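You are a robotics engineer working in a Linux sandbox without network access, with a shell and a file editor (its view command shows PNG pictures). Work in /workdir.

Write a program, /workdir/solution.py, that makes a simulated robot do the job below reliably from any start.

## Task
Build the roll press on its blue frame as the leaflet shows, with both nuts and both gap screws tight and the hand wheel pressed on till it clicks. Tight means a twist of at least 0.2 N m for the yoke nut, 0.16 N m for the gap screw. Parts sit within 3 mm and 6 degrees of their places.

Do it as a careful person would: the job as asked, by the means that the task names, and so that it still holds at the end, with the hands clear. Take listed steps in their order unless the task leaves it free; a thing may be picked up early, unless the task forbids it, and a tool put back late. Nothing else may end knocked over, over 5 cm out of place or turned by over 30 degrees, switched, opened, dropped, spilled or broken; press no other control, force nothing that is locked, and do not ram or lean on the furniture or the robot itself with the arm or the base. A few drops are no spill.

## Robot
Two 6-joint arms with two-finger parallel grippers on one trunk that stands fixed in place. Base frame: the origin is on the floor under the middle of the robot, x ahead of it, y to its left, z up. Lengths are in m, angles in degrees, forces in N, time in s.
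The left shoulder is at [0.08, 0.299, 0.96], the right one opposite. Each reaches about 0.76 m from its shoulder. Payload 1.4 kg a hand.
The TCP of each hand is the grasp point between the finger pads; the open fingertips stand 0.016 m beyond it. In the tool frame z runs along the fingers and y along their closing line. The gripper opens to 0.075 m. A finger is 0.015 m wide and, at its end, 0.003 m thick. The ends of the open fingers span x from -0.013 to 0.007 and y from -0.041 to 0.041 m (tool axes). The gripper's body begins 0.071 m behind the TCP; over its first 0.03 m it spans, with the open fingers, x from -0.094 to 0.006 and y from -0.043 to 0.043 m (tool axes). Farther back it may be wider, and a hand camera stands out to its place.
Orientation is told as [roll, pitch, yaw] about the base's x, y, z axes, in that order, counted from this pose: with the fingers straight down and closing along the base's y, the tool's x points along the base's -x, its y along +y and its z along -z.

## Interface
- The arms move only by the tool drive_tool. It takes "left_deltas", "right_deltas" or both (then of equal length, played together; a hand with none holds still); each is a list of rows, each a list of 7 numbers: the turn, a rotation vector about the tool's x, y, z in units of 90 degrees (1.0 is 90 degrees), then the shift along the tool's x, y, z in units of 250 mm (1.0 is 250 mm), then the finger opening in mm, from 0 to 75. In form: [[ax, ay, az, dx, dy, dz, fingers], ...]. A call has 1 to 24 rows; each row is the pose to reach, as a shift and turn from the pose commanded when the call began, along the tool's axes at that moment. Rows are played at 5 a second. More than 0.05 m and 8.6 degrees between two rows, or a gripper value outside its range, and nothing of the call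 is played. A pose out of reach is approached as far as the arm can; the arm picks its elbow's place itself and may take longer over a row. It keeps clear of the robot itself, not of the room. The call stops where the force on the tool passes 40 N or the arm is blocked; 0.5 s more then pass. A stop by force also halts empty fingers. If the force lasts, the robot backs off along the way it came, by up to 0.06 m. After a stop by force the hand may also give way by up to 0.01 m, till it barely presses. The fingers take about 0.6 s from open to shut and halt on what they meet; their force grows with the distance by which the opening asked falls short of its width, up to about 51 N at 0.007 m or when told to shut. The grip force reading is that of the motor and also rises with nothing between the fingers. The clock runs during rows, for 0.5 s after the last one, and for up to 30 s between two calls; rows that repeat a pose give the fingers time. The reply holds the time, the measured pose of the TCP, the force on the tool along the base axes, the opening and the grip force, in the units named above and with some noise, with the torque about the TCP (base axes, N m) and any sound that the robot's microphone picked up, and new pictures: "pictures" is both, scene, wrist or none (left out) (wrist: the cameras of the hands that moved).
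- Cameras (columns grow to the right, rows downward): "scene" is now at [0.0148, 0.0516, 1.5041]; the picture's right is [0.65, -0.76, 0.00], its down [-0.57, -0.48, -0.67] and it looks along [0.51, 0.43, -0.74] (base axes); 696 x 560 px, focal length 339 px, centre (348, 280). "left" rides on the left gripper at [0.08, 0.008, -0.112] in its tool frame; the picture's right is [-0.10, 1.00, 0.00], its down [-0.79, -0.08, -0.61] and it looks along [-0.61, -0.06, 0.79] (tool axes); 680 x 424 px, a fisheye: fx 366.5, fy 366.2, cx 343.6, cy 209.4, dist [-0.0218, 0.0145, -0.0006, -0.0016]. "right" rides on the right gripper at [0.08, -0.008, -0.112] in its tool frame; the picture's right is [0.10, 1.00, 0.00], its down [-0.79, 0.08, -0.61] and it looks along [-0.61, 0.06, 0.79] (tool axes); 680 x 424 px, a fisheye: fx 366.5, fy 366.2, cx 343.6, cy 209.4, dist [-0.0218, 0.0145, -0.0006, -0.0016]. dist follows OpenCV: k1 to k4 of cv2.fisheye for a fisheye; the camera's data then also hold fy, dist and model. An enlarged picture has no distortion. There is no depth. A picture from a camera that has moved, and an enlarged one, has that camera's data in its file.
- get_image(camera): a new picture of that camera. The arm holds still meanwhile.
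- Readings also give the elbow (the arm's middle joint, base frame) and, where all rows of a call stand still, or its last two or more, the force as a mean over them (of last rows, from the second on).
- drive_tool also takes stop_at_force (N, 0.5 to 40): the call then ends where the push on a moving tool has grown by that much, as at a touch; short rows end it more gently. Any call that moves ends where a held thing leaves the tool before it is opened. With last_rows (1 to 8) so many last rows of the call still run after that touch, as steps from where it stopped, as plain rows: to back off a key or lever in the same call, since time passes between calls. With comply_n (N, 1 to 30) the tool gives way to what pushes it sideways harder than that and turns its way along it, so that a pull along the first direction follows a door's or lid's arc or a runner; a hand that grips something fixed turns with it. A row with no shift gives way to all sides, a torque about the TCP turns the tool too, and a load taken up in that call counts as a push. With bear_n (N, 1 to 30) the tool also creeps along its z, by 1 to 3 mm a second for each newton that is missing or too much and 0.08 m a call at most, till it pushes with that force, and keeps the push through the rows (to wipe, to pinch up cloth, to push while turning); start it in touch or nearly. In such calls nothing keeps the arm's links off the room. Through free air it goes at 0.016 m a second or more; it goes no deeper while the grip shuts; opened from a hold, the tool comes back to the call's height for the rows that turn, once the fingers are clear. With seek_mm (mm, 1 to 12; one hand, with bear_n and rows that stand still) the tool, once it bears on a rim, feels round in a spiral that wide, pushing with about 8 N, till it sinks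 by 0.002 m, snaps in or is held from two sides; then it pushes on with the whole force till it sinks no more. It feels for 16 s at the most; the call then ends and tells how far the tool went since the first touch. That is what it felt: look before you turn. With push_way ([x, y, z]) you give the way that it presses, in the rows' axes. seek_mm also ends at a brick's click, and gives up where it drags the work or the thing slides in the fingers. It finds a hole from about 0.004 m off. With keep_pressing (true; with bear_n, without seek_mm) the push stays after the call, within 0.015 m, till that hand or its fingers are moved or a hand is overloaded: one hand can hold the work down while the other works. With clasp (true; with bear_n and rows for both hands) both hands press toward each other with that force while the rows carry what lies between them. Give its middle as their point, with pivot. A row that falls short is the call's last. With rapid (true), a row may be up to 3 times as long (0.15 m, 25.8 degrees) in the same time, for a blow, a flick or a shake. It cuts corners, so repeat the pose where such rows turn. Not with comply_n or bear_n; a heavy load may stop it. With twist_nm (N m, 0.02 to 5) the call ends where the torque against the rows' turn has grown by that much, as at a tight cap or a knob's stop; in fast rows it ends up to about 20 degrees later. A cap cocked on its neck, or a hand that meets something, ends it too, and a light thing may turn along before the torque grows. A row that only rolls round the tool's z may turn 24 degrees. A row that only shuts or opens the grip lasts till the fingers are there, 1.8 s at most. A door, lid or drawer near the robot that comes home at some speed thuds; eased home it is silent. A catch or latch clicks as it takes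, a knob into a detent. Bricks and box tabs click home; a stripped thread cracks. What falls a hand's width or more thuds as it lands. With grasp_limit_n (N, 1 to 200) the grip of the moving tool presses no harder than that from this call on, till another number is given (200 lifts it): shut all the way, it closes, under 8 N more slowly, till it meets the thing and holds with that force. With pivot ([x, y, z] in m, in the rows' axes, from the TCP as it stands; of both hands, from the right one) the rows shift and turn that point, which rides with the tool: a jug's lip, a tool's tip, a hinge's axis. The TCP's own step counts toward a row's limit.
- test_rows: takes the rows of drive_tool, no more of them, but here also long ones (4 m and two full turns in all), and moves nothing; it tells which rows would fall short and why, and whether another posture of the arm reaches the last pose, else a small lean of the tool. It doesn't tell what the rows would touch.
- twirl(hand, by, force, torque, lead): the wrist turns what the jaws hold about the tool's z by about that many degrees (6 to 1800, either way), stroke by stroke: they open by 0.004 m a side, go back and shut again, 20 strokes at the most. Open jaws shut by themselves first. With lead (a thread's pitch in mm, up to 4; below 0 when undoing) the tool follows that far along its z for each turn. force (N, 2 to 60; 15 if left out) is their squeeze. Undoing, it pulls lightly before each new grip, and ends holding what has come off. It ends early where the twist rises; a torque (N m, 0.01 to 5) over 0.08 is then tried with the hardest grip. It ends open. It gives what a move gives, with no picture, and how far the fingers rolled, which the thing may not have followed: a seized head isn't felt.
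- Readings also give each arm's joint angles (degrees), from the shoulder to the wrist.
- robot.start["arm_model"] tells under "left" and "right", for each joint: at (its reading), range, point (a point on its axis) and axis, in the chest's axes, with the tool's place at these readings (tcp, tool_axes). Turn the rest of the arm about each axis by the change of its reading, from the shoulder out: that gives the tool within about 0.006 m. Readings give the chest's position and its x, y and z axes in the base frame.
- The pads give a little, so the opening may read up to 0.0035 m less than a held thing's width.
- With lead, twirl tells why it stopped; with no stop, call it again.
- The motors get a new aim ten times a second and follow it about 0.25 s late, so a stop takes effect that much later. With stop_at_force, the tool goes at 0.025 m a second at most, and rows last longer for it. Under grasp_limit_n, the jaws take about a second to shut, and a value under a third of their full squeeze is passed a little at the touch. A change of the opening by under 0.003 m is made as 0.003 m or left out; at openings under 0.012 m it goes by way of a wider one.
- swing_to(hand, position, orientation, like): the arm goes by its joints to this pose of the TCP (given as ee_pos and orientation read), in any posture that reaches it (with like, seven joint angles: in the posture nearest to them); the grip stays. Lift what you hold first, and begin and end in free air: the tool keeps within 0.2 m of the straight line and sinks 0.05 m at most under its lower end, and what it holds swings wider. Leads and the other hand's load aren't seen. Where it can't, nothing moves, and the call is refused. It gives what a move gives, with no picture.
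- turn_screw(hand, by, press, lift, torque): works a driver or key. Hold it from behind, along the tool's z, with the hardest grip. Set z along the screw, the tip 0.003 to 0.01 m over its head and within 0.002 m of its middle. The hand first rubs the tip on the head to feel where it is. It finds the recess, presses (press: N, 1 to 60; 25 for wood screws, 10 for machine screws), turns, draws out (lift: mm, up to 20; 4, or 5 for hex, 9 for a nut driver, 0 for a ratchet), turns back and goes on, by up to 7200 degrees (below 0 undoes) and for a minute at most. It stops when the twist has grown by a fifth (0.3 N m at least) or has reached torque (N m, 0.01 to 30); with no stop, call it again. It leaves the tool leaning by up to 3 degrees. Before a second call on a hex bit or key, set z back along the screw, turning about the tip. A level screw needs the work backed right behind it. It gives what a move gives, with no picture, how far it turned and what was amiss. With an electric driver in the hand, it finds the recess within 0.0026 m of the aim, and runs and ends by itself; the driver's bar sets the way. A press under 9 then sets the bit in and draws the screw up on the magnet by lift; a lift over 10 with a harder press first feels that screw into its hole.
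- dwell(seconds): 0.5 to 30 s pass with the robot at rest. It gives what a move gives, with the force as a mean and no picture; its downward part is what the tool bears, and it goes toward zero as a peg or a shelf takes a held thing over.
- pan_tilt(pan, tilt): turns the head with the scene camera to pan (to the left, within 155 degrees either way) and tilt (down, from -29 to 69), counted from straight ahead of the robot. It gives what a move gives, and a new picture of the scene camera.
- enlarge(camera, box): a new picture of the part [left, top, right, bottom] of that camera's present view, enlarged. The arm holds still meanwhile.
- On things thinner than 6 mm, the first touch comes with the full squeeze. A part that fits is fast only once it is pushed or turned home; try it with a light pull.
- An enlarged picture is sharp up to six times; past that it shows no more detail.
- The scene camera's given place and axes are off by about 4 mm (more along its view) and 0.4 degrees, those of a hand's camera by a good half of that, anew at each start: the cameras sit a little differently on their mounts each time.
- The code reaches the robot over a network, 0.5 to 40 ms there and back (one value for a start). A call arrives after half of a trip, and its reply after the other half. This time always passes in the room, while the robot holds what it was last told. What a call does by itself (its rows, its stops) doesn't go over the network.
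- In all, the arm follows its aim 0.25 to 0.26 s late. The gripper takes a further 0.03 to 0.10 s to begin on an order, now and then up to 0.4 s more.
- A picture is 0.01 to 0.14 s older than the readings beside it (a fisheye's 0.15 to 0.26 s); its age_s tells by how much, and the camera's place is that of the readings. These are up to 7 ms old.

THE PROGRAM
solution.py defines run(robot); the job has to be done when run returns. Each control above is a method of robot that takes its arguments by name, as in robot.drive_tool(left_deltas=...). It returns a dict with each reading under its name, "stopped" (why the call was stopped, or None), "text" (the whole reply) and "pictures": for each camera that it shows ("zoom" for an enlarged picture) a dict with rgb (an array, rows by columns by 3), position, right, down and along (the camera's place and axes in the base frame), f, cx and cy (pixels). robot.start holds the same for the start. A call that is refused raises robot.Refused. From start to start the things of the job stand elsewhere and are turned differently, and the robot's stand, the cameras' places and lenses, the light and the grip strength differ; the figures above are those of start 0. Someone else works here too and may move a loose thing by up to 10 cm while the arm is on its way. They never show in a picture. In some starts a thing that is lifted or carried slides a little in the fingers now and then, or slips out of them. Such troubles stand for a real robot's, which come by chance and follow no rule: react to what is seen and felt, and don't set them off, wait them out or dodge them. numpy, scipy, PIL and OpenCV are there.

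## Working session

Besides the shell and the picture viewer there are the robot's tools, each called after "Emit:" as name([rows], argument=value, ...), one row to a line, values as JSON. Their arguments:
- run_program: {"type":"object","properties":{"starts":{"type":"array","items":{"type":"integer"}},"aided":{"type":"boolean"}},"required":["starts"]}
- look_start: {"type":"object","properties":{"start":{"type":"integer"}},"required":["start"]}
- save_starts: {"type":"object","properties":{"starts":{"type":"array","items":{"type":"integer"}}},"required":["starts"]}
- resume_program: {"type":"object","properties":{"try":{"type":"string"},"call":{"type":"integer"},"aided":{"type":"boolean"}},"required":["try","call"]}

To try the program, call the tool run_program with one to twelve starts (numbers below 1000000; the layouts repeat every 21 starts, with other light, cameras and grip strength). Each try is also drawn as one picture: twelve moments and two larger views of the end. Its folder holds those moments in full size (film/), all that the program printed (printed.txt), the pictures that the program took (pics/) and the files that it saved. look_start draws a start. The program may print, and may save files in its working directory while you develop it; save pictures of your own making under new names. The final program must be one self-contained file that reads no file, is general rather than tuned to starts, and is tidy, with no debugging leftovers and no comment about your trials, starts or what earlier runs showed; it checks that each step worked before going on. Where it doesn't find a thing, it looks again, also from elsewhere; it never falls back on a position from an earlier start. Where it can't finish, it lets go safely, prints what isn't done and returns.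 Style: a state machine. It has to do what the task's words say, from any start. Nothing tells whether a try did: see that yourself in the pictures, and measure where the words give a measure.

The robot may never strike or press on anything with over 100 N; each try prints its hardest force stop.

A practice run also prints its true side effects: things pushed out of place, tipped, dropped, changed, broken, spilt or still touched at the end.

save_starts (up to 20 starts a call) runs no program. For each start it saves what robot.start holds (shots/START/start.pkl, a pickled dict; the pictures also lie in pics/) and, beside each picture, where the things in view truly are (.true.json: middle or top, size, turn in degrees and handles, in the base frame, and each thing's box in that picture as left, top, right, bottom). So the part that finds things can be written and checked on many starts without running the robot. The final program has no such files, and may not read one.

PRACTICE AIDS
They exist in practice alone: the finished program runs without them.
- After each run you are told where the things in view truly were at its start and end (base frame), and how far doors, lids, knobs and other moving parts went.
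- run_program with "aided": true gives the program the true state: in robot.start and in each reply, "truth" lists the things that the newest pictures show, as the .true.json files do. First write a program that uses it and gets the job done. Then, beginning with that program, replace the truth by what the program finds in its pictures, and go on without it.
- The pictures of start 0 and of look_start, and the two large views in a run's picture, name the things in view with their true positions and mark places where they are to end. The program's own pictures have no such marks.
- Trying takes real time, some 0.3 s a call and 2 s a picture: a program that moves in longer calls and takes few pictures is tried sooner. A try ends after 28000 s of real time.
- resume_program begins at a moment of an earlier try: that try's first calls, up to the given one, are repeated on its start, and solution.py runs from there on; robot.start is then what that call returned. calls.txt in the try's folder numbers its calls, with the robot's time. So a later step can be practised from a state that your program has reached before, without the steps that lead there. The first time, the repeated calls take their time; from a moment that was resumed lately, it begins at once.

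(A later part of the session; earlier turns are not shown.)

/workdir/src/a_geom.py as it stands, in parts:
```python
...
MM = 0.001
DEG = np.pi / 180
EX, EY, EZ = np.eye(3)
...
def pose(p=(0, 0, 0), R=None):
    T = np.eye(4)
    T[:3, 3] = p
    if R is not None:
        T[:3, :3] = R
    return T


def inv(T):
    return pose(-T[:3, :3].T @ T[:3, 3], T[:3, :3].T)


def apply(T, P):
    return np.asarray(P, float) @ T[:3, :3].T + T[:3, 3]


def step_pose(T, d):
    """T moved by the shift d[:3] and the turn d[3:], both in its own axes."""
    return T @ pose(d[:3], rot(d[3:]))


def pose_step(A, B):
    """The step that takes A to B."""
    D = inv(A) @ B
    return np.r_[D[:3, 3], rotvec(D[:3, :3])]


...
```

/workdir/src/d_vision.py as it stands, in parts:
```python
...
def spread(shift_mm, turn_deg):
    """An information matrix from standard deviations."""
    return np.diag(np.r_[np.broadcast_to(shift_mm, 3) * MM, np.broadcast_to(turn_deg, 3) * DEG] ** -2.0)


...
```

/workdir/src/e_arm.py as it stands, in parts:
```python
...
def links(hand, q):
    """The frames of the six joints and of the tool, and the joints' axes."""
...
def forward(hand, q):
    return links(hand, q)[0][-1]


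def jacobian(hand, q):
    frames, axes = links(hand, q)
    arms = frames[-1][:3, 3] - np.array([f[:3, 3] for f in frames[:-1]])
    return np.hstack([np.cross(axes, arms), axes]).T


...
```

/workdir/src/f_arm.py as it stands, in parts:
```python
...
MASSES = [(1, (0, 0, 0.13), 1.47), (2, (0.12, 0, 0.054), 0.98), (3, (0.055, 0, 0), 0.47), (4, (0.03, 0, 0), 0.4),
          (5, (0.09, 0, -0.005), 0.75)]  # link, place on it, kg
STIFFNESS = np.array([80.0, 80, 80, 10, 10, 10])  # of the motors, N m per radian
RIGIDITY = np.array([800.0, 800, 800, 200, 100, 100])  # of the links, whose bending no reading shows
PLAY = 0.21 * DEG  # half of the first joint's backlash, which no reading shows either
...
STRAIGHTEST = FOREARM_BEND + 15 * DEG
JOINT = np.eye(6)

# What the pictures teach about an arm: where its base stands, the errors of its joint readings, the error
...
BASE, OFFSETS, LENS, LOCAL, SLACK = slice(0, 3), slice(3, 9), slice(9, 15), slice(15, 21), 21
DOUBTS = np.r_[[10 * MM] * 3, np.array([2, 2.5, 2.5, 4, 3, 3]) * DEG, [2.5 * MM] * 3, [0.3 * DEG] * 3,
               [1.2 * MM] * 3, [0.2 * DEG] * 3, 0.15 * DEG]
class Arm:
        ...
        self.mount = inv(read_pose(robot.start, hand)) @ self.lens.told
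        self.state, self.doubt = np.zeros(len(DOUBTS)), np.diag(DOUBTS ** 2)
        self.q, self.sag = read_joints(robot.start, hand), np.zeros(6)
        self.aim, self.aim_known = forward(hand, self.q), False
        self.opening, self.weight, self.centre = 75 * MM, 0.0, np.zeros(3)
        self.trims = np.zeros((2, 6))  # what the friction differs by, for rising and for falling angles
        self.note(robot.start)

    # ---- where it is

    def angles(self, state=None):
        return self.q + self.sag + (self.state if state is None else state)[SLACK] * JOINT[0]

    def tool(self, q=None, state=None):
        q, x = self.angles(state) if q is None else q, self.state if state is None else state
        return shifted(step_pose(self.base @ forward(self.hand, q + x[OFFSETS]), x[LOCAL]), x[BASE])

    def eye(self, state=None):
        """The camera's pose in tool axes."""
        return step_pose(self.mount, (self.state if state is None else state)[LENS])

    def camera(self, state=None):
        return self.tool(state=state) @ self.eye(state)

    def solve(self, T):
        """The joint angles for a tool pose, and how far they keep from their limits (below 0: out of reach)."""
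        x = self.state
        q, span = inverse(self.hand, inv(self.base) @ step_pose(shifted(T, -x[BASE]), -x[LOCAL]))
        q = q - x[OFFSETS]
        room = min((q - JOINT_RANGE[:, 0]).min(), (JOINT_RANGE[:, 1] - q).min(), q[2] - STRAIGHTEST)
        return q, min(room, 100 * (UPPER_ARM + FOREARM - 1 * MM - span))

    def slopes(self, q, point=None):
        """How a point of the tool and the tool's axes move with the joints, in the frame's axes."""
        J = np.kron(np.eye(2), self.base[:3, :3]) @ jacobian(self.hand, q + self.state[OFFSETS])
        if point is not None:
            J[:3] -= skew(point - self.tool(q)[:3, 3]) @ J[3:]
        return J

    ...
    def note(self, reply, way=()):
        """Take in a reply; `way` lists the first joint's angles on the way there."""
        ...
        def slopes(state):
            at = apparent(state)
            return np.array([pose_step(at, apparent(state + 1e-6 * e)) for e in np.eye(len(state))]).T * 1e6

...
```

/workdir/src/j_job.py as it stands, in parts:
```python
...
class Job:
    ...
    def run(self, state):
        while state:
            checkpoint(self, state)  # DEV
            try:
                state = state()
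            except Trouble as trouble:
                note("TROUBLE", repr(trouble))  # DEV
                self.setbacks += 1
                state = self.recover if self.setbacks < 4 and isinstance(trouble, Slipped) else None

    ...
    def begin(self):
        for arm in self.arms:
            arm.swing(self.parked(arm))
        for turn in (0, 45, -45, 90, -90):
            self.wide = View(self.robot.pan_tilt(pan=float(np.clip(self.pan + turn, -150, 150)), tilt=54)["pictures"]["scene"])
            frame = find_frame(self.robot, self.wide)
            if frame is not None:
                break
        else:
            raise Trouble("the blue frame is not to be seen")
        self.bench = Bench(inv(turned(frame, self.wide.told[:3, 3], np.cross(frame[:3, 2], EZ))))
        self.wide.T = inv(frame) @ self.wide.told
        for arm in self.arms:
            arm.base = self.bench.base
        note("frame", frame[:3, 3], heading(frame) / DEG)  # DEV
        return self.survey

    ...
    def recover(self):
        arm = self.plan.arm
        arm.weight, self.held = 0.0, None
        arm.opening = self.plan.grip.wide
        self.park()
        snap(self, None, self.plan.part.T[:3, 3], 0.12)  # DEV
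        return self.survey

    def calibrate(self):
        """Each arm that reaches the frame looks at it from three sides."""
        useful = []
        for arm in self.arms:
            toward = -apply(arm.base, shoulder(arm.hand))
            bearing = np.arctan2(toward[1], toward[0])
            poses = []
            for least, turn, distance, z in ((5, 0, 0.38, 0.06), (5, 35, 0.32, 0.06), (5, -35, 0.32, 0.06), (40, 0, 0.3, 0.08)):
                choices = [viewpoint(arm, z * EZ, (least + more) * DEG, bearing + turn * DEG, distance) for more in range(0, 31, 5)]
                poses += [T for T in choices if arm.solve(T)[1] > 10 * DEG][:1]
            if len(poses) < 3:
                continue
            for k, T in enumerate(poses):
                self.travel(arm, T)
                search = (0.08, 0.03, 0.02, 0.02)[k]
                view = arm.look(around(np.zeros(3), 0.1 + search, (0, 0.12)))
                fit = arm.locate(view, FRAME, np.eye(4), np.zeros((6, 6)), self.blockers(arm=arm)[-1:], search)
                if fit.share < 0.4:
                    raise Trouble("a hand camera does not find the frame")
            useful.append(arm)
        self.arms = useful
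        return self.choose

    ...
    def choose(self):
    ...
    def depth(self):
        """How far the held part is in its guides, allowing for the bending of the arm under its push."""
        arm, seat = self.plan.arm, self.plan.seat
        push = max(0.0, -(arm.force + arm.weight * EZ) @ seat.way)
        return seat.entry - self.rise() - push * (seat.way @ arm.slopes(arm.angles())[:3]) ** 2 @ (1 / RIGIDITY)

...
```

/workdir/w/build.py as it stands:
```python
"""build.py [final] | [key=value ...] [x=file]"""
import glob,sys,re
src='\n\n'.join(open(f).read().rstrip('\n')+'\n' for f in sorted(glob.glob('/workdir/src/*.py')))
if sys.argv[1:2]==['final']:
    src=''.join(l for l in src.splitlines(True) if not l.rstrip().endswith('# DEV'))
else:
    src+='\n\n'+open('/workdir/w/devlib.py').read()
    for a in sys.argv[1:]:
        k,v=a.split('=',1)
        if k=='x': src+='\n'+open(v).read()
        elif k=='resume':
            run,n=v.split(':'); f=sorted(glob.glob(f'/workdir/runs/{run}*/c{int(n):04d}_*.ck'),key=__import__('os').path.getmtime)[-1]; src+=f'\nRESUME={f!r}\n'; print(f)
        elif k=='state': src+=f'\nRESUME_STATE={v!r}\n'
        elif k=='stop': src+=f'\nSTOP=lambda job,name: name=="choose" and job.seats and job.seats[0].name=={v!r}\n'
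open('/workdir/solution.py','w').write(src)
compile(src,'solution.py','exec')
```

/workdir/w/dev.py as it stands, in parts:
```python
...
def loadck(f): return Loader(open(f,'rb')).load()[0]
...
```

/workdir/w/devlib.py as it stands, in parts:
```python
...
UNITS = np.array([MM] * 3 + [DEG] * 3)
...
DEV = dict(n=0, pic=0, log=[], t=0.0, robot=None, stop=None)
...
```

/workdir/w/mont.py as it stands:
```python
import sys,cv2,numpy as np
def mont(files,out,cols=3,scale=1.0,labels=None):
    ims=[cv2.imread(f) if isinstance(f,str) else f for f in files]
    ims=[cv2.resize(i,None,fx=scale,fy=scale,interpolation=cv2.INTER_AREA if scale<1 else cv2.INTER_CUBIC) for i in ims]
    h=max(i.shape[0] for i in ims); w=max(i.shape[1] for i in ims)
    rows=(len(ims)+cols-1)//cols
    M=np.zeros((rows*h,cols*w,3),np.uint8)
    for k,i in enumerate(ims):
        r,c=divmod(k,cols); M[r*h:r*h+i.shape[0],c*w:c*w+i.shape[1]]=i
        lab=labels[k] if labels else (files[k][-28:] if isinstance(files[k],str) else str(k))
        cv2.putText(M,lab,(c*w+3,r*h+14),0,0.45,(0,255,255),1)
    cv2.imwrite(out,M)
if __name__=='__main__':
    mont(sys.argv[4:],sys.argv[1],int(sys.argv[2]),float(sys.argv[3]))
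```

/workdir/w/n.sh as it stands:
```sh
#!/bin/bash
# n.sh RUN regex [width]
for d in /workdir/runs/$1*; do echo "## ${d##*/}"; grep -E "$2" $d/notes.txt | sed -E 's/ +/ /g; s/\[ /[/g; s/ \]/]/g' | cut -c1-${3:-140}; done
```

```bash
cd /workdir; export OMP_NUM_THREADS=1; cat > w/t44.py <<'E'
exec(open('/workdir/w/dev.py').read())
data=pickle.load(open('/workdir/w/cal.pkl','rb'))
def gravity(hand,q):
    frames,axes=links(hand,q); t=np.zeros(6)
    for link,place,mass in MASSES:
        for j in range(link+1): t[j]+=np.cross(apply(frames[link],place)-frames[j][:3,3],9.81*mass*EZ)@axes[j]
    return t
for st,d in data.items():
    job=loadck(sorted(glob.glob(f'/workdir/runs/022_start{st}/c*choose.ck'))[0])
    base=job.bench.base; print(st,'frame est',inv(base)[:3,3]/MM)
    for hand,rows in d.items():
        arm=[a for a in job.arms if a.hand==hand][0]
        for r in rows:
            r['g']=gravity(hand,r['q']); r['w']=jacobian(hand,r['q']).T@np.r_[0,0,r['weight'],0,0,0]
        for mode in (0,1,2,3):
            sig=np.r_[[10]*3,[3]*6,[2.5]*3,[.3]*3,[1e-4]*3,[1e-4]*3,.5,[1e-4]*4]
            if mode in (1,): sig[15:18]=2
            if mode in (2,): sig[18:21]=2
            if mode in (3,): sig[15:21]=2; sig[22:26]=2
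            def err(x,r,slack=0):
                q=r['q']+x[3:9]*DEG-(r['w']*(1+np.r_[0,x[22],x[23],x[24],0,0])+np.r_[0,x[15],x[16],x[17],0,0]*r['g'])/RIGIDITY+(slack+r['slack']*x[21])*JOINT[0]
                cam=pose(x[:3]*MM)@base@forward(hand,q)@pose(x[18:21]*MM)@step_pose(arm.mount,x[9:15]*UNITS)
                return pose_step(cam@r['seen'],np.eye(4))
            x=np.zeros(len(sig)); x[21]=1
            for it in range(6):
                A=np.diag(sig**-2.); x0=np.zeros(len(sig)); x0[21]=1; b=-A@(x-x0); chis=[]; E=[]
                for r in rows:
                    e=err(x,r); J=np.array([err(x+1e-4*u,r)-e for u in np.eye(len(x))]).T*1e4; js=(err(x,r,1e-5)-e)*1e5
                    C=np.linalg.inv(r['info']+spread(100,100))+np.linalg.inv(spread(0.3,0.06))+np.outer(js,js)*(0.12*DEG)**2
                    W=np.linalg.inv(C); chi=e@W@e; chis.append(chi); w=1/(1+chi/12) if it>1 else 1
                    A+=w*J.T@W@J; b-=w*J.T@W@e; E.append((e-js*(js@W@e)*(0.12*DEG)**2)/UNITS)
                x=x+np.linalg.solve(A,b)
            print(' ',hand,mode,'chi',round(np.mean(np.log1p(np.array(chis)/12)*12),2),'base',x[:3].round(1),'off',x[3:9].round(1),'lens',x[9:12].round(1),'flex',x[15:18].round(1),x[22:25].round(1),'rms',np.sqrt((np.array(E)**2).mean(0)))
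E
timeout 560 python3 w/t44.py
```

```text
12 frame est [590.89   7.1  741.29]
  left 0 chi 5.49 base [-1.1 -4.6 -1.2] off [ 0.1 -0.4  0.5 -1.1  0.2 -2.8] lens [ 2.4 -0.1 -4.8] flex [0. 0. 0.] [-0. -0. -0.] rms [0.62 0.33 0.64 0.07 0.1  0.08]
  left 1 chi 4.99 base [-0.7 -3.4  0.3] off [ 0.3 -0.5 -0.5 -1.2  0.2 -2.7] lens [ 2.2 -1.6 -3.4] flex [-0.  3.  0.] [-0. -0. -0.] rms [0.61 0.35 0.63 0.08 0.09 0.08]
  left 2 chi 5.49 base [-1.1 -4.6 -1.3] off [ 0.1 -0.4  0.5 -1.1  0.2 -2.8] lens [ 1.5 -0.  -3. ] flex [0. 0. 0.] [-0. -0. -0.] rms [0.62 0.33 0.64 0.07 0.1  0.08]
  left 3 chi 2.76 base [-1.8 -3.8 -0.1] off [ 0.1 -0.6  0.2 -1.1  0.2 -2.8] lens [ 1.2 -0.4 -2. ] flex [0.4 0.4 0.5] [-0.2 -0.9 -0.4] rms [0.41 0.27 0.44 0.07 0.05 0.07]
  right 0 chi 4.83 base [-14.9  -0.9   2.8] off [-0.5  0.6 -0.6 -2.7 -0.4  0.3] lens [ 1.  -0.2 -2.1] flex [0. 0. 0.] [-0. -0. -0.] rms [0.46 0.32 0.58 0.09 0.11 0.11]
  right 1 chi 4.6 base [-15.3  -0.1   2.9] off [-0.5  0.1 -0.2 -2.8 -0.4  0.2] lens [ 1.  -1.3 -1.6] flex [ 0.4 -0.9  0.8] [-0. -0. -0.] rms [0.46 0.32 0.61 0.08 0.1  0.1 ]
  right 2 chi 4.83 base [-14.9  -0.9   2.8] off [-0.5  0.6 -0.6 -2.7 -0.4  0.3] lens [ 0.6 -0.1 -1.3] flex [0. 0. 0.] [-0. -0. -0.] rms [0.46 0.32 0.58 0.09 0.11 0.11]
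  right 3 chi 3.61 base [-15.4  -0.9   4.6] off [-0.5  0.1 -0.5 -2.9 -0.4  0.3] lens [ 0.8 -1.4 -0.6] flex [ 0.5 -0.1  0.9] [-1.4 -0.7 -0.9] rms [0.36 0.26 0.44 0.07 0.08 0.11]
11 frame est [588.31   6.04 738.28]
  left 0 chi 3.12 base [-5.6  0.7 -2.1] off [-0.2  0.3 -0.1 -1.  -1.6  1.3] lens [ 1.7 -1.1  4.6] flex [-0. -0. -0.] [-0. -0. -0.] rms [0.21 0.14 0.46 0.07 0.05 0.06]
  left 1 chi 3.05 base [-5.6  0.1 -3.4] off [-0.3  0.3  0.2 -0.9 -1.6  1.2] lens [1.8 0.  3.8] flex [ 0.  -1.  -0.3] [-0. -0. -0.] rms [0.2  0.14 0.45 0.07 0.06 0.06]
  left 2 chi 3.12 base [-5.7  0.7 -1.9] off [-0.2  0.3 -0.1 -1.  -1.6  1.3] lens [ 1.1 -0.8  2.9] flex [-0. -0. -0.] [-0. -0. -0.] rms [0.21 0.14 0.46 0.07 0.05 0.06]
  left 3 chi 2.28 base [-4.5  0.6 -5.1] off [-0.2 -0.4 -0.  -0.8 -1.6  1.3] lens [ 1.  -0.1  2.4] flex [ 0.4 -0.  -0.2] [-0.4 -0.1  0. ] rms [0.14 0.16 0.33 0.08 0.05 0.06]
  right 0 chi 4.71 base [6.8 0.  2.3] off [-1.3  0.4  0.6  1.9 -2.1  0.1] lens [ 1.4 -3.4 -5.3] flex [-0. -0. -0.] [-0. -0. -0.] rms [0.34 0.29 0.63 0.1  0.08 0.1 ]
  right 1 chi 4.27 base [6.8 1.  1. ] off [-1.4  0.3  1.7  2.1 -2.2 -0. ] lens [ 1.2 -2.6 -6.2] flex [ 0.2 -2.8 -0.1] [-0. -0. -0.] rms [0.33 0.29 0.53 0.1  0.07 0.1 ]
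  right 2 chi 4.69 base [6.9 0.1 2.4] off [-1.3  0.4  0.6  1.9 -2.1  0.1] lens [ 0.9 -2.2 -3.3] flex [-0. -0. -0.] [-0. -0. -0.] rms [0.33 0.3  0.63 0.1  0.07 0.1 ]
  right 3 chi 3.1 base [6.9 1.5 1.1] off [-1.5  0.1  0.9  2.  -2.2 -0.1] lens [ 0.6 -1.8 -3.7] flex [ 0.3 -0.5 -0.1] [-1.6 -0.5 -0.8] rms [0.28 0.24 0.34 0.1  0.07 0.1 ]
6 frame est [592.44  14.33 738.33]
  left 0 chi 9.37 base [ 26.4   0.4 -12.3] off [ 0.3  1.  -1.9  8.6  2.1 -1.6] lens [-0.5  1.4  1.2] flex [-0. -0.  0.] [-0. -0. -0.] rms [1.1  0.69 1.14 0.09 0.13 0.09]
  left 1 chi 8.85 base [22.3  2.1 -4.2] off [ 0.3  3.7 -3.1  8.1  2.1 -1.6] lens [0.1 0.2 1.4] flex [-1.2  0.2  0.5] [-0. -0. -0.] rms [0.98 0.6  1.07 0.07 0.14 0.1 ]
  left 2 chi 9.37 base [ 26.4   0.4 -12.4] off [ 0.3  1.  -1.9  8.6  2.1 -1.6] lens [-0.3  0.9  0.7] flex [-0. -0.  0.] [-0. -0. -0.] rms [1.1  0.69 1.14 0.09 0.13 0.09]
  left 3 chi 7.04 base [23.1  3.8 -8.2] off [ 0.4  2.7 -2.5  8.4  2.2 -1.4] lens [-0.3  0.9  0.6] flex [-0.1 -2.2  1.6] [-0.4 -1.6 -0.3] rms [0.86 0.56 0.87 0.08 0.13 0.1 ]
  right 0 chi 2.78 base [-1.7  9.   1. ] off [-0.2  0.1  0.5 -0.8  0.8 -1.2] lens [-1.   0.6 -0.6] flex [-0. -0. -0.] [-0. -0. -0.] rms [0.23 0.19 0.37 0.06 0.05 0.07]
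  right 1 chi 2.58 base [-2.9  8.6  3.4] off [-0.2  1.1  0.1 -0.9  0.8 -1.2] lens [-0.9  0.6 -0.9] flex [-0.5  0.3 -0.2] [-0. -0. -0.] rms [0.22 0.16 0.36 0.06 0.06 0.06]
  right 2 chi 2.78 base [-1.7  9.   0.9] off [-0.2  0.1  0.5 -0.8  0.8 -1.1] lens [-0.7  0.4 -0.4] flex [-0. -0. -0.] [-0. -0. -0.] rms [0.23 0.19 0.37 0.06 0.05 0.07]
  right 3 chi 2.07 base [-2.4  8.9  1.7] off [-0.2  0.7  0.1 -0.7  0.8 -1.2] lens [-0.6  0.5 -0.8] flex [-0.1  0.2  0. ] [-0.6 -0.6 -0.8] rms [0.19 0.14 0.28 0.06 0.04 0.07]
```

```bash
cd /workdir; export OMP_NUM_THREADS=1
python3 - <<'E'
p='/workdir/src/f_arm.py'; s=open(p).read()
s=s.replace("RIGIDITY = np.array([800.0, 800, 800, 200, 100, 100])","RIGIDITY = np.array([1500.0, 1500, 1500, 400, 200, 200])")
s=s.replace("DOUBTS = np.r_[[10 * MM] * 3, np.array([2, 2.5, 2.5, 4, 3, 3]) * DEG,","DOUBTS = np.r_[[8 * MM] * 3, np.array([1.5, 1.5, 1.5, 4, 3, 3]) * DEG,")
s=s.replace('''    # ---- where it is

''','''    # ---- where it is

    def stand(self, base):
        """Set where the robot stands. The readings are made to fit best in the usual posture, whatever the joints' errors."""
        self.base = base
        mix = np.eye(len(DOUBTS))
        mix[BASE, OFFSETS] = -self.slopes(USUAL)[:3]
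        self.doubt = mix @ np.diag(DOUBTS ** 2) @ mix.T

''')
s=s.replace("JOINT = np.eye(6)\n","USUAL = np.array([0, 27, 94, 61, 90, 0]) * DEG\nJOINT = np.eye(6)\n")
open(p,'w').write(s)
p='/workdir/src/j_job.py'; s=open(p).read()
s=s.replace("            arm.base = self.bench.base\n","            arm.stand(self.bench.base)\n")
s=s.replace("state = self.recover if self.setbacks < 4 and isinstance(trouble, Slipped) else None","state = self.recover if self.setbacks < 3 and self.plan and (isinstance(trouble, Slipped) or 'not seen' in str(trouble) or 'grip' in str(trouble)) else None")
s=s.replace("push * (seat.way @ arm.slopes(arm.angles())[:3]) ** 2 @ (1 / RIGIDITY)","push * (seat.way @ arm.slopes(arm.angles())[:3]) ** 2 @ (2 / RIGIDITY)")
s=s.replace('''        arm = self.plan.arm
        arm.weight, self.held = 0.0, None
''','''        arm = self.plan.arm
        note("RECOVER", arm.tool()[:3, 3] / MM, "from", self.plan.part.T[:3, 3] / MM, "seat", self.plan.seat.T[:3, 3] / MM, arm.width / MM)  # DEV
        arm.weight, self.held = 0.0, None
''')
s=s.replace("        self.arms = useful\n","        note('calibrated', [(a.hand, a.state[BASE] / MM, a.state[OFFSETS] / DEG) for a in useful])  # DEV\n        self.arms = useful\n")
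open(p,'w').write(s)
E
python3 w/build.py "stop=left nut"
```

```text
(no output)
```

Emit:
run_program(starts=[101,102,103,104,106,107,108,109,110,111,112,115])

```text
start 101: the program ran to its end; ended at 44 s after 23 calls; force stops 0; side effects: none; picture: runs/035_start101/film.png
truly, at the start (base frame, m): lower roll middle [0.429, 0.308, 0.771], turned 25.0 degrees; long-ended upper roll middle [0.499, 0.329, 0.771], turned 25.0 degrees; press yoke middle [0.665, 0.284, 0.746], turned -110.0 degrees; half bearing middle [0.51, 0.167, 0.749], turned -108.0 degrees; double bearing middle [0.499, -0.119, 0.757], turned -117.0 degrees; half bearing middle [0.425, -0.198, 0.749], turned -106.0 degrees; feed table middle [0.677, -0.176, 0.758], turned -109.0 degrees; half bearing middle [0.476, -0.049, 0.749], turned -59.0 degrees; double bearing middle [0.404, -0.11, 0.757], turned -69.0 degrees; half bearing middle [0.455, -0.259, 0.749], turned -67.0 degrees; feed table middle [0.645, -0.344, 0.758], turned -83.0 degrees; yoke nut middle [0.511, -0.268, 0.749], turned -108.0 degrees; gap screw middle [0.567, -0.302, 0.77], turned -91.0 degrees; yoke nut middle [0.465, -0.312, 0.749], turned -79.0 degrees; gap screw middle [0.567, -0.362, 0.77], turned -91.0 degrees; hand wheel middle [0.554, -0.181, 0.776], turned -4.0 degrees
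truly, at the end (base frame, m): lower roll middle [0.429, 0.308, 0.771], turned 25.0 degrees; long-ended upper roll middle [0.499, 0.329, 0.771], turned 25.0 degrees; press yoke middle [0.665, 0.284, 0.746], turned -110.0 degrees; half bearing middle [0.51, 0.167, 0.749], turned -108.0 degrees; double bearing middle [0.499, -0.119, 0.757], turned -117.0 degrees; half bearing middle [0.425, -0.198, 0.749], turned -106.0 degrees; feed table middle [0.677, -0.176, 0.758], turned -109.0 degrees; half bearing middle [0.476, -0.049, 0.749], turned -59.0 degrees; double bearing middle [0.404, -0.11, 0.757], turned -69.0 degrees; half bearing middle [0.455, -0.259, 0.749], turned -67.0 degrees; feed table middle [0.645, -0.344, 0.758], turned -83.0 degrees; yoke nut middle [0.511, -0.268, 0.749], turned -108.0 degrees; gap screw middle [0.567, -0.302, 0.77], turned -91.0 degrees; yoke nut middle [0.465, -0.312, 0.749], turned -79.0 degrees; gap screw middle [0.567, -0.362, 0.77], turned -91.0 degrees; hand wheel middle [0.554, -0.181, 0.776], turned -4.0 degrees

start 102: the program ran to its end; ended at 461 s after 291 calls; force stops 0; side effects: none; picture: runs/035_start102/film.png
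truly, at the start (base frame, m): 
truly, at the end (base frame, m): lower roll middle [0.59, 0.015, 0.79], turned 0.0 degrees; long-ended upper roll middle [0.591, 0.004, 0.824], turned 0.0 degrees; press yoke middle [0.591, 0.01, 0.852], turned -90.0 degrees; half bearing middle [0.59, 0.076, 0.781], turned -90.0 degrees; double bearing middle [0.59, -0.056, 0.807], turned -90.0 degrees; half bearing middle [0.59, 0.076, 0.833], turned -90.0 degrees; feed table middle [0.7, -0.189, 0.758], turned -106.0 degrees; half bearing middle [0.59, -0.056, 0.781], turned -90.0 degrees; double bearing middle [0.59, 0.076, 0.807], turned -90.0 degrees; half bearing middle [0.59, -0.056, 0.833], turned -90.0 degrees; feed table middle [0.722, -0.327, 0.758], turned -91.0 degrees; yoke nut middle [0.63, -0.157, 0.749], turned -70.0 degrees; gap screw middle [0.569, -0.353, 0.77], turned -93.0 degrees; yoke nut middle [0.517, -0.262, 0.749], turned -102.0 degrees; gap screw middle [0.566, -0.413, 0.77], turned -93.0 degrees; hand wheel middle [0.547, -0.184, 0.776], turned -4.0 degrees

start 103: the program ran to its end; ended at 121 s after 67 calls; force stops 0; side effects: none; picture: runs/035_start103/film.png
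truly, at the start (base frame, m): lower roll middle [0.451, 0.333, 0.771], turned -21.0 degrees; long-ended upper roll middle [0.515, 0.298, 0.771], turned -20.0 degrees; press yoke middle [0.669, 0.261, 0.746], turned -67.0 degrees; half bearing middle [0.472, 0.07, 0.749], turned -80.0 degrees; double bearing middle [0.396, -0.079, 0.757], turned -81.0 degrees; half bearing middle [0.416, -0.195, 0.749], turned -103.0 degrees; feed table middle [0.696, -0.217, 0.758], turned -121.0 degrees; half bearing middle [0.412, -0.027, 0.749], turned -61.0 degrees; double bearing middle [0.462, -0.137, 0.757], turned -90.0 degrees; half bearing middle [0.409, -0.281, 0.749], turned -69.0 degrees; yoke nut middle [0.522, -0.226, 0.749], turned -98.0 degrees; gap screw middle [0.559, -0.345, 0.77], turned -92.0 degrees; yoke nut middle [0.463, -0.376, 0.749], turned -66.0 degrees; gap screw middle [0.558, -0.405, 0.77], turned -92.0 degrees; hand wheel middle [0.589, -0.212, 0.776], turned -6.0 degrees; wheel holder middle [0.591, -0.221, 0.75], turned -96.0 degrees
truly, at the end (base frame, m): lower roll middle [0.451, 0.333, 0.771], turned -21.0 degrees; long-ended upper roll middle [0.515, 0.298, 0.771], turned -20.0 degrees; press yoke middle [0.669, 0.261, 0.746], turned -67.0 degrees; half bearing middle [0.59, 0.076, 0.781], turned -90.0 degrees; double bearing middle [0.396, -0.079, 0.757], turned -81.0 degrees; half bearing middle [0.416, -0.195, 0.749], turned -103.0 degrees; feed table middle [0.696, -0.217, 0.758], turned -121.0 degrees; half bearing middle [0.412, -0.027, 0.749], turned -61.0 degrees; double bearing middle [0.462, -0.137, 0.757], turned -90.0 degrees; half bearing middle [0.409, -0.281, 0.749], turned -69.0 degrees; feed table middle [0.665,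 -0.352, 0.758], turned -62.0 degrees; yoke nut middle [0.522, -0.226, 0.749], turned -98.0 degrees; gap screw middle [0.559, -0.345, 0.77], turned -92.0 degrees; yoke nut middle [0.463, -0.376, 0.749], turned -66.0 degrees; gap screw middle [0.558, -0.405, 0.77], turned -92.0 degrees; hand wheel middle [0.589, -0.212, 0.776], turned -6.0 degrees

start 104: the program ran to its end; ended at 241 s after 169 calls; force stops 0; side effects: cal low0 is still touched; picture: runs/035_start104/film.png
truly, at the start (base frame, m): 
truly, at the end (base frame, m):

start 106: the program ran to its end; ended at 361 s after 253 calls; force stops 0; side effects: cal roll0 is still touched; picture: runs/035_start106/film.png
truly, at the start (base frame, m): lower roll middle [0.434, 0.224, 0.771], turned 15.0 degrees; long-ended upper roll middle [0.506, 0.233, 0.771], turned 15.0 degrees; press yoke middle [0.638, 0.264, 0.746], turned -101.0 degrees; half bearing middle [0.472, 0.091, 0.749], turned -104.0 degrees; double bearing middle [0.465, -0.071, 0.757], turned -78.0 degrees; half bearing middle [0.394, -0.081, 0.749], turned -93.0 degrees; feed table middle [0.732, -0.252, 0.758], turned -81.0 degrees; half bearing middle [0.475, 0.01, 0.749], turned -109.0 degrees; double bearing middle [0.397, -0.028, 0.757], turned -98.0 degrees; half bearing middle [0.456, -0.202, 0.749], turned -96.0 degrees; feed table middle [0.663, -0.248, 0.758], turned -111.0 degrees; yoke nut middle [0.391, -0.188, 0.749], turned -104.0 degrees; gap screw middle [0.565, -0.272, 0.77], turned -87.0 degrees; yoke nut middle [0.427, -0.329, 0.749], turned -60.0 degrees; gap screw middle [0.568, -0.332, 0.77], turned -87.0 degrees; hand wheel middle [0.54, -0.173, 0.776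], turned -1.0 degrees
truly, at the end (base frame, m): lower roll middle [0.59, 0.012, 0.795], turned -4.0 degrees; long-ended upper roll middle [0.506, 0.233, 0.771], turned 15.0 degrees; press yoke middle [0.638, 0.264, 0.746], turned -101.0 degrees; half bearing middle [0.59, -0.056, 0.781], turned -89.0 degrees; double bearing middle [0.465, -0.071, 0.757], turned -78.0 degrees; half bearing middle [0.394, -0.081, 0.749], turned -93.0 degrees; feed table middle [0.732, -0.252, 0.758], turned -81.0 degrees; half bearing middle [0.59, 0.075, 0.781], turned -90.0 degrees; double bearing middle [0.397, -0.028, 0.757], turned -98.0 degrees; half bearing middle [0.456, -0.202, 0.749], turned -96.0 degrees; feed table middle [0.663, -0.248, 0.758], turned -111.0 degrees; yoke nut middle [0.391, -0.188, 0.749], turned -104.0 degrees; gap screw middle [0.565, -0.272, 0.77], turned -87.0 degrees; yoke nut middle [0.427, -0.329, 0.749], turned -60.0 degrees; gap screw middle [0.568, -0.332, 0.77], turned -87.0 degrees; hand wheel middle [0.54, -0.173, 0.776], turned -1.0 degrees

start 107: the program ran to its end; ended at 504 s after 317 calls; force stops 0; side effects: none; picture: runs/035_start107/film.png
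truly, at the start (base frame, m): lower roll middle [0.416, 0.215, 0.771], turned 2.0 degrees; long-ended upper roll middle [0.488, 0.207, 0.771], turned 2.0 degrees; press yoke middle [0.597, 0.312, 0.746], turned -104.0 degrees; half bearing middle [0.447, 0.066, 0.749], turned -87.0 degrees; double bearing middle [0.404, -0.062, 0.757], turned -100.0 degrees; half bearing middle [0.412, -0.224, 0.749], turned -107.0 degrees; feed table middle [0.669, -0.172, 0.758], turned -92.0 degrees; half bearing middle [0.417, 0.0, 0.749], turned -82.0 degrees; double bearing middle [0.404, -0.149, 0.757], turned -76.0 degrees; half bearing middle [0.461, -0.328, 0.749], turned -84.0 degrees; feed table middle [0.684, -0.325, 0.758], turned -118.0 degrees; yoke nut middle [0.605, -0.152, 0.749], turned -124.0 degrees; gap screw middle [0.569, -0.326, 0.77], turned -93.0 degrees; yoke nut middle [0.395, -0.34, 0.749], turned -102.0 degrees; gap screw middle [0.567, -0.386, 0.77], turned -93.0 degrees; hand wheel middle [0.521, -0.205, 0.776], turned 25.0 degrees
truly, at the end (base frame, m): lower roll middle [0.59, 0.015, 0.789], turned -180.0 degrees; long-ended upper roll middle [0.59, 0.004, 0.824], turned 0.0 degrees; press yoke middle [0.59, 0.009, 0.852], turned -90.0 degrees; half bearing middle [0.59, 0.076, 0.781], turned -90.0 degrees; double bearing middle [0.59, 0.076, 0.807], turned -90.0 degrees; half bearing middle [0.59, 0.076, 0.833], turned -91.0 degrees; feed table middle [0.669, -0.172, 0.758], turned -92.0 degrees; half bearing middle [0.59, -0.056, 0.781], turned -90.0 degrees; double bearing middle [0.59, -0.056, 0.807], turned -90.0 degrees; half bearing middle [0.59, -0.057, 0.833], turned -90.0 degrees; feed table middle [0.684, -0.325, 0.758], turned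 -118.0 degrees; yoke nut middle [0.605, -0.152, 0.749], turned -124.0 degrees; gap screw middle [0.569, -0.326, 0.77], turned -93.0 degrees; yoke nut middle [0.395, -0.34, 0.749], turned -102.0 degrees; gap screw middle [0.567, -0.386, 0.77], turned -93.0 degrees; hand wheel middle [0.521, -0.205, 0.776], turned 25.0 degrees

start 108: the program ran to its end; ended at 434 s after 276 calls; force stops 0; side effects: none; picture: runs/035_start108/film.png
truly, at the start (base frame, m): lower roll middle [0.436, 0.344, 0.771], turned -9.0 degrees; long-ended upper roll middle [0.505, 0.322, 0.771], turned -9.0 degrees; press yoke middle [0.701, 0.244, 0.746], turned -97.0 degrees; half bearing middle [0.445, 0.138, 0.749], turned -90.0 degrees; double bearing middle [0.4, -0.058, 0.757], turned -110.0 degrees; half bearing middle [0.454, -0.197, 0.749], turned -65.0 degrees; feed table middle [0.653, -0.219, 0.758], turned -114.0 degrees; half bearing middle [0.43, 0.073, 0.749], turned -85.0 degrees; double bearing middle [0.407, -0.14, 0.757], turned -99.0 degrees; half bearing middle [0.449, -0.259, 0.749], turned -113.0 degrees; feed table middle [0.736, -0.34, 0.758], turned -52.0 degrees; yoke nut middle [0.56, -0.281, 0.749], turned -52.0 degrees; gap screw middle [0.568, -0.349, 0.77], turned -86.0 degrees; yoke nut middle [0.509, -0.273, 0.749], turned -79.0 degrees; gap screw middle [0.572, -0.408, 0.77], turned -86.0 degrees; hand wheel middle [0.564, -0.193, 0.776], turned 20.0 degrees
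truly, at the end (base frame, m): lower roll middle [0.59, 0.013, 0.789], turned 180.0 degrees; long-ended upper roll middle [0.506, 0.322, 0.771], turned 171.0 degrees; press yoke middle [0.701, 0.244, 0.746], turned -97.0 degrees; half bearing middle [0.59, 0.076, 0.781], turned -90.0 degrees; double bearing middle [0.59, 0.076, 0.807], turned -90.0 degrees; half bearing middle [0.454, -0.197, 0.749], turned -65.0 degrees; feed table middle [0.653, -0.219, 0.758], turned -114.0 degrees; half bearing middle [0.59, -0.057, 0.781], turned -90.0 degrees; double bearing middle [0.407, -0.14, 0.757], turned -99.0 degrees; half bearing middle [0.449, -0.259, 0.749], turned -113.0 degrees; feed table middle [0.736, -0.34, 0.758], turned -52.0 degrees; yoke nut middle [0.56, -0.281, 0.749], turned -52.0 degrees; gap screw middle [0.568, -0.349, 0.77], turned -86.0 degrees; yoke nut middle [0.509, -0.273, 0.749], turned -79.0 degrees; gap screw middle [0.572, -0.408, 0.77], turned -86.0 degrees; hand wheel middle [0.564, -0.193, 0.776], turned 20.0 degrees

start 109: the program ran to its end; ended at 44 s after 23 calls; force stops 0; side effects: none; picture: runs/035_start109/film.png
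truly, at the start (base frame, m): lower roll middle [0.442, 0.271, 0.771], turned 8.0 degrees; long-ended upper roll middle [0.515, 0.271, 0.771], turned 9.0 degrees; press yoke middle [0.71, 0.173, 0.746], turned -81.0 degrees; half bearing middle [0.438, 0.14, 0.749], turned -71.0 degrees; double bearing middle [0.407, -0.031, 0.757], turned -72.0 degrees; half bearing middle [0.427, -0.216, 0.749], turned -125.0 degrees; feed table middle [0.712, -0.184, 0.758], turned -86.0 degrees; half bearing middle [0.481, 0.049, 0.749], turned -88.0 degrees; double bearing middle [0.423, -0.1, 0.757], turned -113.0 degrees; half bearing middle [0.431, -0.331, 0.749], turned -73.0 degrees; feed table middle [0.587, -0.198, 0.758], turned -81.0 degrees; yoke nut middle [0.446, -0.281, 0.749], turned -96.0 degrees; gap screw middle [0.586, -0.354, 0.77], turned -88.0 degrees; yoke nut middle [0.552, -0.272, 0.749], turned -112.0 degrees; gap screw middle [0.588, -0.414, 0.77], turned -88.0 degrees; hand wheel middle [0.5, -0.145, 0.776], turned 11.0 degrees
truly, at the end (base frame, m): lower roll middle [0.442, 0.271, 0.771], turned 8.0 degrees; long-ended upper roll middle [0.515, 0.271, 0.771], turned 9.0 degrees; press yoke middle [0.71, 0.173, 0.746], turned -81.0 degrees; half bearing middle [0.438, 0.14, 0.749], turned -71.0 degrees; double bearing middle [0.407, -0.031, 0.757], turned -72.0 degrees; half bearing middle [0.427, -0.216, 0.749], turned -125.0 degrees; feed table middle [0.712, -0.184, 0.758], turned -86.0 degrees; half bearing middle [0.481, 0.049, 0.749], turned -88.0 degrees; double bearing middle [0.423, -0.1, 0.757], turned -113.0 degrees; half bearing middle [0.431, -0.331, 0.749], turned -73.0 degrees; feed table middle [0.587, -0.198, 0.758], turned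 -81.0 degrees; yoke nut middle [0.446, -0.281, 0.749], turned -96.0 degrees; gap screw middle [0.586, -0.354, 0.77], turned -88.0 degrees; yoke nut middle [0.552, -0.272, 0.749], turned -112.0 degrees; gap screw middle [0.588, -0.414, 0.77], turned -88.0 degrees; hand wheel middle [0.5, -0.145, 0.776], turned 11.0 degrees

start 110: the program ran to its end; ended at 702 s after 490 calls; force stops 0; side effects: cal yoke is still touched; picture: runs/035_start110/film.png
truly, at the start (base frame, m): lower roll middle [0.444, 0.35, 0.771], turned -2.0 degrees; long-ended upper roll middle [0.515, 0.337, 0.771], turned -2.0 degrees; press yoke middle [0.725, 0.171, 0.746], turned -96.0 degrees; half bearing middle [0.485, 0.173, 0.749], turned -51.0 degrees; double bearing middle [0.447, -0.078, 0.757], turned -98.0 degrees; half bearing middle [0.404, -0.224, 0.749], turned -103.0 degrees; feed table middle [0.734, -0.188, 0.758], turned -70.0 degrees; half bearing middle [0.45, 0.005, 0.749], turned -91.0 degrees; double bearing middle [0.432, -0.156, 0.757], turned -101.0 degrees; half bearing middle [0.433, -0.313, 0.749], turned -84.0 degrees; feed table middle [0.793, -0.285, 0.758], turned -83.0 degrees; yoke nut middle [0.472, -0.263, 0.749], turned -54.0 degrees; gap screw middle [0.593, -0.331, 0.77], turned -116.0 degrees; yoke nut middle [0.508, -0.309, 0.749], turned -100.0 degrees; gap screw middle [0.567, -0.385, 0.77], turned -116.0 degrees; hand wheel middle [0.533, -0.143, 0.776], turned -32.0 degrees
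truly, at the end (base frame, m): lower roll middle [0.59, 0.015, 0.79], turned 180.0 degrees; long-ended upper roll middle [0.59, 0.004, 0.824], turned 0.0 degrees; press yoke middle [0.576, 0.007, 0.866], turned -92.0 degrees; half bearing middle [0.59, 0.076, 0.781], turned -90.0 degrees; double bearing middle [0.59, 0.076, 0.807], turned -90.0 degrees; half bearing middle [0.59, 0.076, 0.833], turned -90.0 degrees; feed table middle [0.734, -0.188, 0.758], turned -70.0 degrees; half bearing middle [0.59, -0.056, 0.781], turned -90.0 degrees; double bearing middle [0.59, -0.056, 0.807], turned -90.0 degrees; half bearing middle [0.59, -0.057, 0.833], turned -90.0 degrees; feed table middle [0.793, -0.285, 0.758], turned -83.0 degrees; yoke nut middle [0.472, -0.263, 0.749], turned -54.0 degrees; gap screw middle [0.593, -0.331, 0.77], turned -116.0 degrees; yoke nut middle [0.508, -0.309, 0.749], turned -100.0 degrees; gap screw middle [0.567, -0.385, 0.77], turned -116.0 degrees; hand wheel middle [0.533, -0.143, 0.776], turned -32.0 degrees

start 111: the program ran to its end; ended at 542 s after 346 calls; force stops 0; side effects: none; picture: runs/035_start111/film.png
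truly, at the start (base frame, m): 
truly, at the end (base frame, m): lower roll middle [0.59, 0.013, 0.79], turned 0.0 degrees; long-ended upper roll middle [0.59, 0.003, 0.824], turned 0.0 degrees; press yoke middle [0.591, 0.01, 0.852], turned -90.0 degrees; half bearing middle [0.59, 0.076, 0.781], turned -90.0 degrees; double bearing middle [0.59, -0.056, 0.807], turned -90.0 degrees; half bearing middle [0.59, 0.076, 0.833], turned -90.0 degrees; feed table middle [0.671, -0.22, 0.758], turned -115.0 degrees; half bearing middle [0.59, -0.057, 0.781], turned -90.0 degrees; double bearing middle [0.59, 0.076, 0.807], turned -90.0 degrees; half bearing middle [0.59, -0.056, 0.833], turned -90.0 degrees; feed table middle [0.768, -0.237, 0.758], turned -92.0 degrees; yoke nut middle [0.49, -0.261, 0.749], turned -77.0 degrees; gap screw middle [0.558, -0.317, 0.77], turned -88.0 degrees; yoke nut middle [0.56, -0.247, 0.749], turned -98.0 degrees; gap screw middle [0.56, -0.377, 0.77], turned -88.0 degrees; hand wheel middle [0.518, -0.154, 0.776], turned -16.0 degrees

start 112: the program ran to its end; ended at 528 s after 338 calls; force stops 0; side effects: none; picture: runs/035_start112/film.png
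truly, at the start (base frame, m): lower roll middle [0.422, 0.292, 0.771], turned -8.0 degrees; long-ended upper roll middle [0.492, 0.272, 0.771], turned -8.0 degrees; press yoke middle [0.722, 0.279, 0.746], turned -92.0 degrees; half bearing middle [0.408, 0.083, 0.749], turned -96.0 degrees; double bearing middle [0.518, -0.133, 0.757], turned -103.0 degrees; half bearing middle [0.395, -0.198, 0.749], turned -93.0 degrees; feed table middle [0.682, -0.242, 0.758], turned -75.0 degrees; half bearing middle [0.433, 0.03, 0.749], turned -126.0 degrees; double bearing middle [0.428, -0.033, 0.757], turned -101.0 degrees; half bearing middle [0.449, -0.308, 0.749], turned -59.0 degrees; feed table middle [0.725, -0.357, 0.758], turned -117.0 degrees; yoke nut middle [0.47, -0.208, 0.749], turned -100.0 degrees; gap screw middle [0.582, -0.296, 0.77], turned -106.0 degrees; yoke nut middle [0.45, -0.367, 0.749], turned -94.0 degrees; gap screw middle [0.566, -0.354, 0.77], turned -106.0 degrees; hand wheel middle [0.559, -0.205, 0.776], turned 5.0 degrees
truly, at the end (base frame, m): lower roll middle [0.59, 0.015, 0.79], turned 180.0 degrees; long-ended upper roll middle [0.591, 0.003, 0.824], turned 0.0 degrees; press yoke middle [0.591, 0.009, 0.852], turned -90.0 degrees; half bearing middle [0.59, -0.057, 0.781], turned -90.0 degrees; double bearing middle [0.59, -0.057, 0.807], turned -90.0 degrees; half bearing middle [0.59, 0.076, 0.833], turned -90.0 degrees; feed table middle [0.682, -0.242, 0.758], turned -75.0 degrees; half bearing middle [0.59, 0.076, 0.781], turned -90.0 degrees; double bearing middle [0.59, 0.076, 0.807], turned -90.0 degrees; half bearing middle [0.59, -0.056, 0.833], turned -90.0 degrees; feed table middle [0.725, -0.357, 0.758],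 turned -117.0 degrees; yoke nut middle [0.47, -0.208, 0.749], turned -100.0 degrees; gap screw middle [0.582, -0.296, 0.77], turned -106.0 degrees; yoke nut middle [0.45, -0.367, 0.749], turned -94.0 degrees; gap screw middle [0.566, -0.354, 0.77], turned -106.0 degrees; hand wheel middle [0.559, -0.205, 0.776], turned 5.0 degrees

start 115: the program ran to its end; ended at 552 s after 364 calls; force stops 0; side effects: none; picture: runs/035_start115/film.png
truly, at the start (base frame, m): lower roll middle [0.463, 0.248, 0.771], turned 3.0 degrees; long-ended upper roll middle [0.535, 0.242, 0.771], turned 3.0 degrees; press yoke middle [0.653, 0.27, 0.746], turned -69.0 degrees; half bearing middle [0.406, 0.123, 0.749], turned -79.0 degrees; double bearing middle [0.466, -0.076, 0.757], turned -62.0 degrees; half bearing middle [0.386, -0.083, 0.749], turned -91.0 degrees; feed table middle [0.661, -0.188, 0.758], turned -127.0 degrees; half bearing middle [0.399, 0.007, 0.749], turned -94.0 degrees; double bearing middle [0.398, -0.156, 0.757], turned -98.0 degrees; half bearing middle [0.432, -0.277, 0.749], turned -81.0 degrees; feed table middle [0.718, -0.36, 0.758], turned -96.0 degrees; yoke nut middle [0.447, -0.204, 0.749], turned -88.0 degrees; gap screw middle [0.586, -0.343, 0.77], turned -101.0 degrees; yoke nut middle [0.53, -0.26, 0.749], turned -118.0 degrees; gap screw middle [0.575, -0.402, 0.77], turned -101.0 degrees; hand wheel middle [0.525, -0.18, 0.776], turned 32.0 degrees
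truly, at the end (base frame, m): lower roll middle [0.59, 0.015, 0.79], turned 0.0 degrees; long-ended upper roll middle [0.59, 0.004, 0.824], turned 180.0 degrees; press yoke middle [0.59, 0.01, 0.852], turned -90.0 degrees; half bearing middle [0.59, -0.057, 0.781], turned -90.0 degrees; double bearing middle [0.59, -0.056, 0.807], turned -90.0 degrees; half bearing middle [0.59, 0.076, 0.833], turned -90.0 degrees; feed table middle [0.661, -0.188, 0.758], turned -127.0 degrees; half bearing middle [0.59, 0.075, 0.781], turned -90.0 degrees; double bearing middle [0.59, 0.076, 0.807], turned -90.0 degrees; half bearing middle [0.59, -0.056, 0.833], turned -89.0 degrees; feed table middle [0.718, -0.36, 0.758], turned -96.0 degrees; yoke nut middle [0.447, -0.204, 0.749], turned -88.0 degrees; gap screw middle [0.586, -0.343, 0.77], turned -101.0 degrees; yoke nut middle [0.53, -0.26, 0.749], turned -118.0 degrees; gap screw middle [0.575, -0.402, 0.77], turned -101.0 degrees; hand wheel middle [0.525, -0.18, 0.776], turned 32.0 degrees
```

```bash
cd /workdir; w/n.sh 035 "TROUBLE|RECOVER|STOPPED|TEXT|Error|calibrated" 190 | sed -E "s/array//g; s/the commanded pose is now the measured one//; s/drive_tool stopped in//"
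```

```text
## 035_start101
[23 44s] TROUBLE Trouble('a hand camera does not find the frame')
## 035_start102
[35 66s] calibrated [('left', ([2.93, -6.06, -2.65]), ([0.27, 0.23, 0.3 , 0.55, 2.85, -0.04])), ('right', ([12.71, 2.22, -8.]), ([-0.71, -0.12, 0.3 , 2.32, -1.84, 0.09]))
## 035_start103
[34 70s] calibrated [('left', ([3.97, 3.92, -1.74]), ([-0.05, 0.49, -0.4 , 2.33, -0.8 , 1.58])), ('right', ([1.11, 3.78, 3.33]), ([-0.8 , 0.02, 0.23, 2.25, -0.45, 0.54]))
[67 121s] TROUBLE Trouble('no way to bring the right lower half')
## 035_start104
[34 66s] calibrated [('left', ([0.24, -0.98, 4.77]), ([-0.1 , 0.3 , 0.05, 1.23, -0.31, -1.09])), ('right', ([-6.24, 1.47, 6.93]), ([-0.19, 0.28, 0.13, -0.35, 0.74, 1.76])
[169 241s] TROUBLE Trouble('does not go in')
## 035_start106
[34 66s] calibrated [('left', ([-7.99, 2.31, -2.3]), ([-0.5 , 0.73, -0.51, -2.29, -0.59, -0.26])), ('right', ([16.89, 4.66, -6.38]), ([-0.33, 0.66, -0.24, 2.9 , -0.8 , -4
[253 361s] TROUBLE Trouble('does not go in')
## 035_start107
[34 66s] calibrated [('left', ([9.54, -5.42, -11.]), ([-0.06, 0.36, -0.11, 2.22, 0.87, -2.93])), ('right', ([7.09, 4.62, -2.06]), ([-0.17, 0.46, 0.5 , 1.65, 1.02, -2.78])
## 035_start108
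[34 68s] calibrated [('left', ([11.15, -1.06, 0.05]), ([-0.64, 0.23, 0.69, 0.43, 0.24, -1.35])), ('right', ([25.17, 12.68, -0.92]), ([0.13, 0.11, 0.76, 3.66, 2.07, -4.88]
[39 82s] TROUBLE Trouble('part not seen')
[39 82s] RECOVER [-161.09 129.08 53.83] from [-145.56 128.1 0.] seat [-0. 66. 31.1] 39.1
[230 361s] STOPPED  row 5 (left hand): the held thing left the tool; 
[230 361s] TROUBLE Slipped()
[230 361s] RECOVER [-193.45 -73.25 187.18] from [-190.68 -69.38 0.] seat [-0. 66. 49.1] 0.0
[276 434s] TROUBLE Trouble('no double is to be seen')
## 035_start109
[22 44s] STOPPED  row 13 (left hand): the arm was blocked; 
[23 44s] TROUBLE Trouble('a hand camera does not find the frame')
## 035_start110
[35 63s] calibrated [('left', ([-2.32, -4.12, -6.33]), ([0.08, 0.36, 0.17, -1.67, 0.89, -3.13])), ('right', ([6.71, -0.8 , -3.02]), ([-0.34, 0. , 0.71, 0.52, -0.61, 2.77]
[40 79s] TROUBLE Trouble('part not seen')
[40 79s] RECOVER [-150.82 -3.85 52.79] from [-139.89 -4.85 0.] seat [-0. 66. 31.1] 38.9
[490 702s] TROUBLE Trouble('does not go in')
## 035_start111
[34 66s] calibrated [('left', ([31.94, -6.63, -16.74]), ([0.21, 0.52, -0.71, 8.02, 2.01, -1.57])), ('right', ([-0.73, 7.31, -2.16]), ([-0.53, 0.21, 0.5 , -0.71, 1.05, -1.
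## 035_start112
[35 68s] calibrated [('left', ([1.99, -2.68, -0.56]), ([-0.64, 0.45, 0.19, 0.12, -0.77, 0.38])), ('right', ([8.91, 3.42, -2.96]), ([-1.26, 0.18, 0.4 , 2.27, -1.57, -0.22]
## 035_start115
[34 64s] calibrated [('left', ([8.43, 0.15, -0.06]), ([0.04, 0.11, 0.6 , 1.04, 1.1 , -0.7])), ('right', ([1.06, 7.3 , -2.44]), ([-0.14, 0.08, 0.25, -0.25, 0.79, -1.56]))]
```

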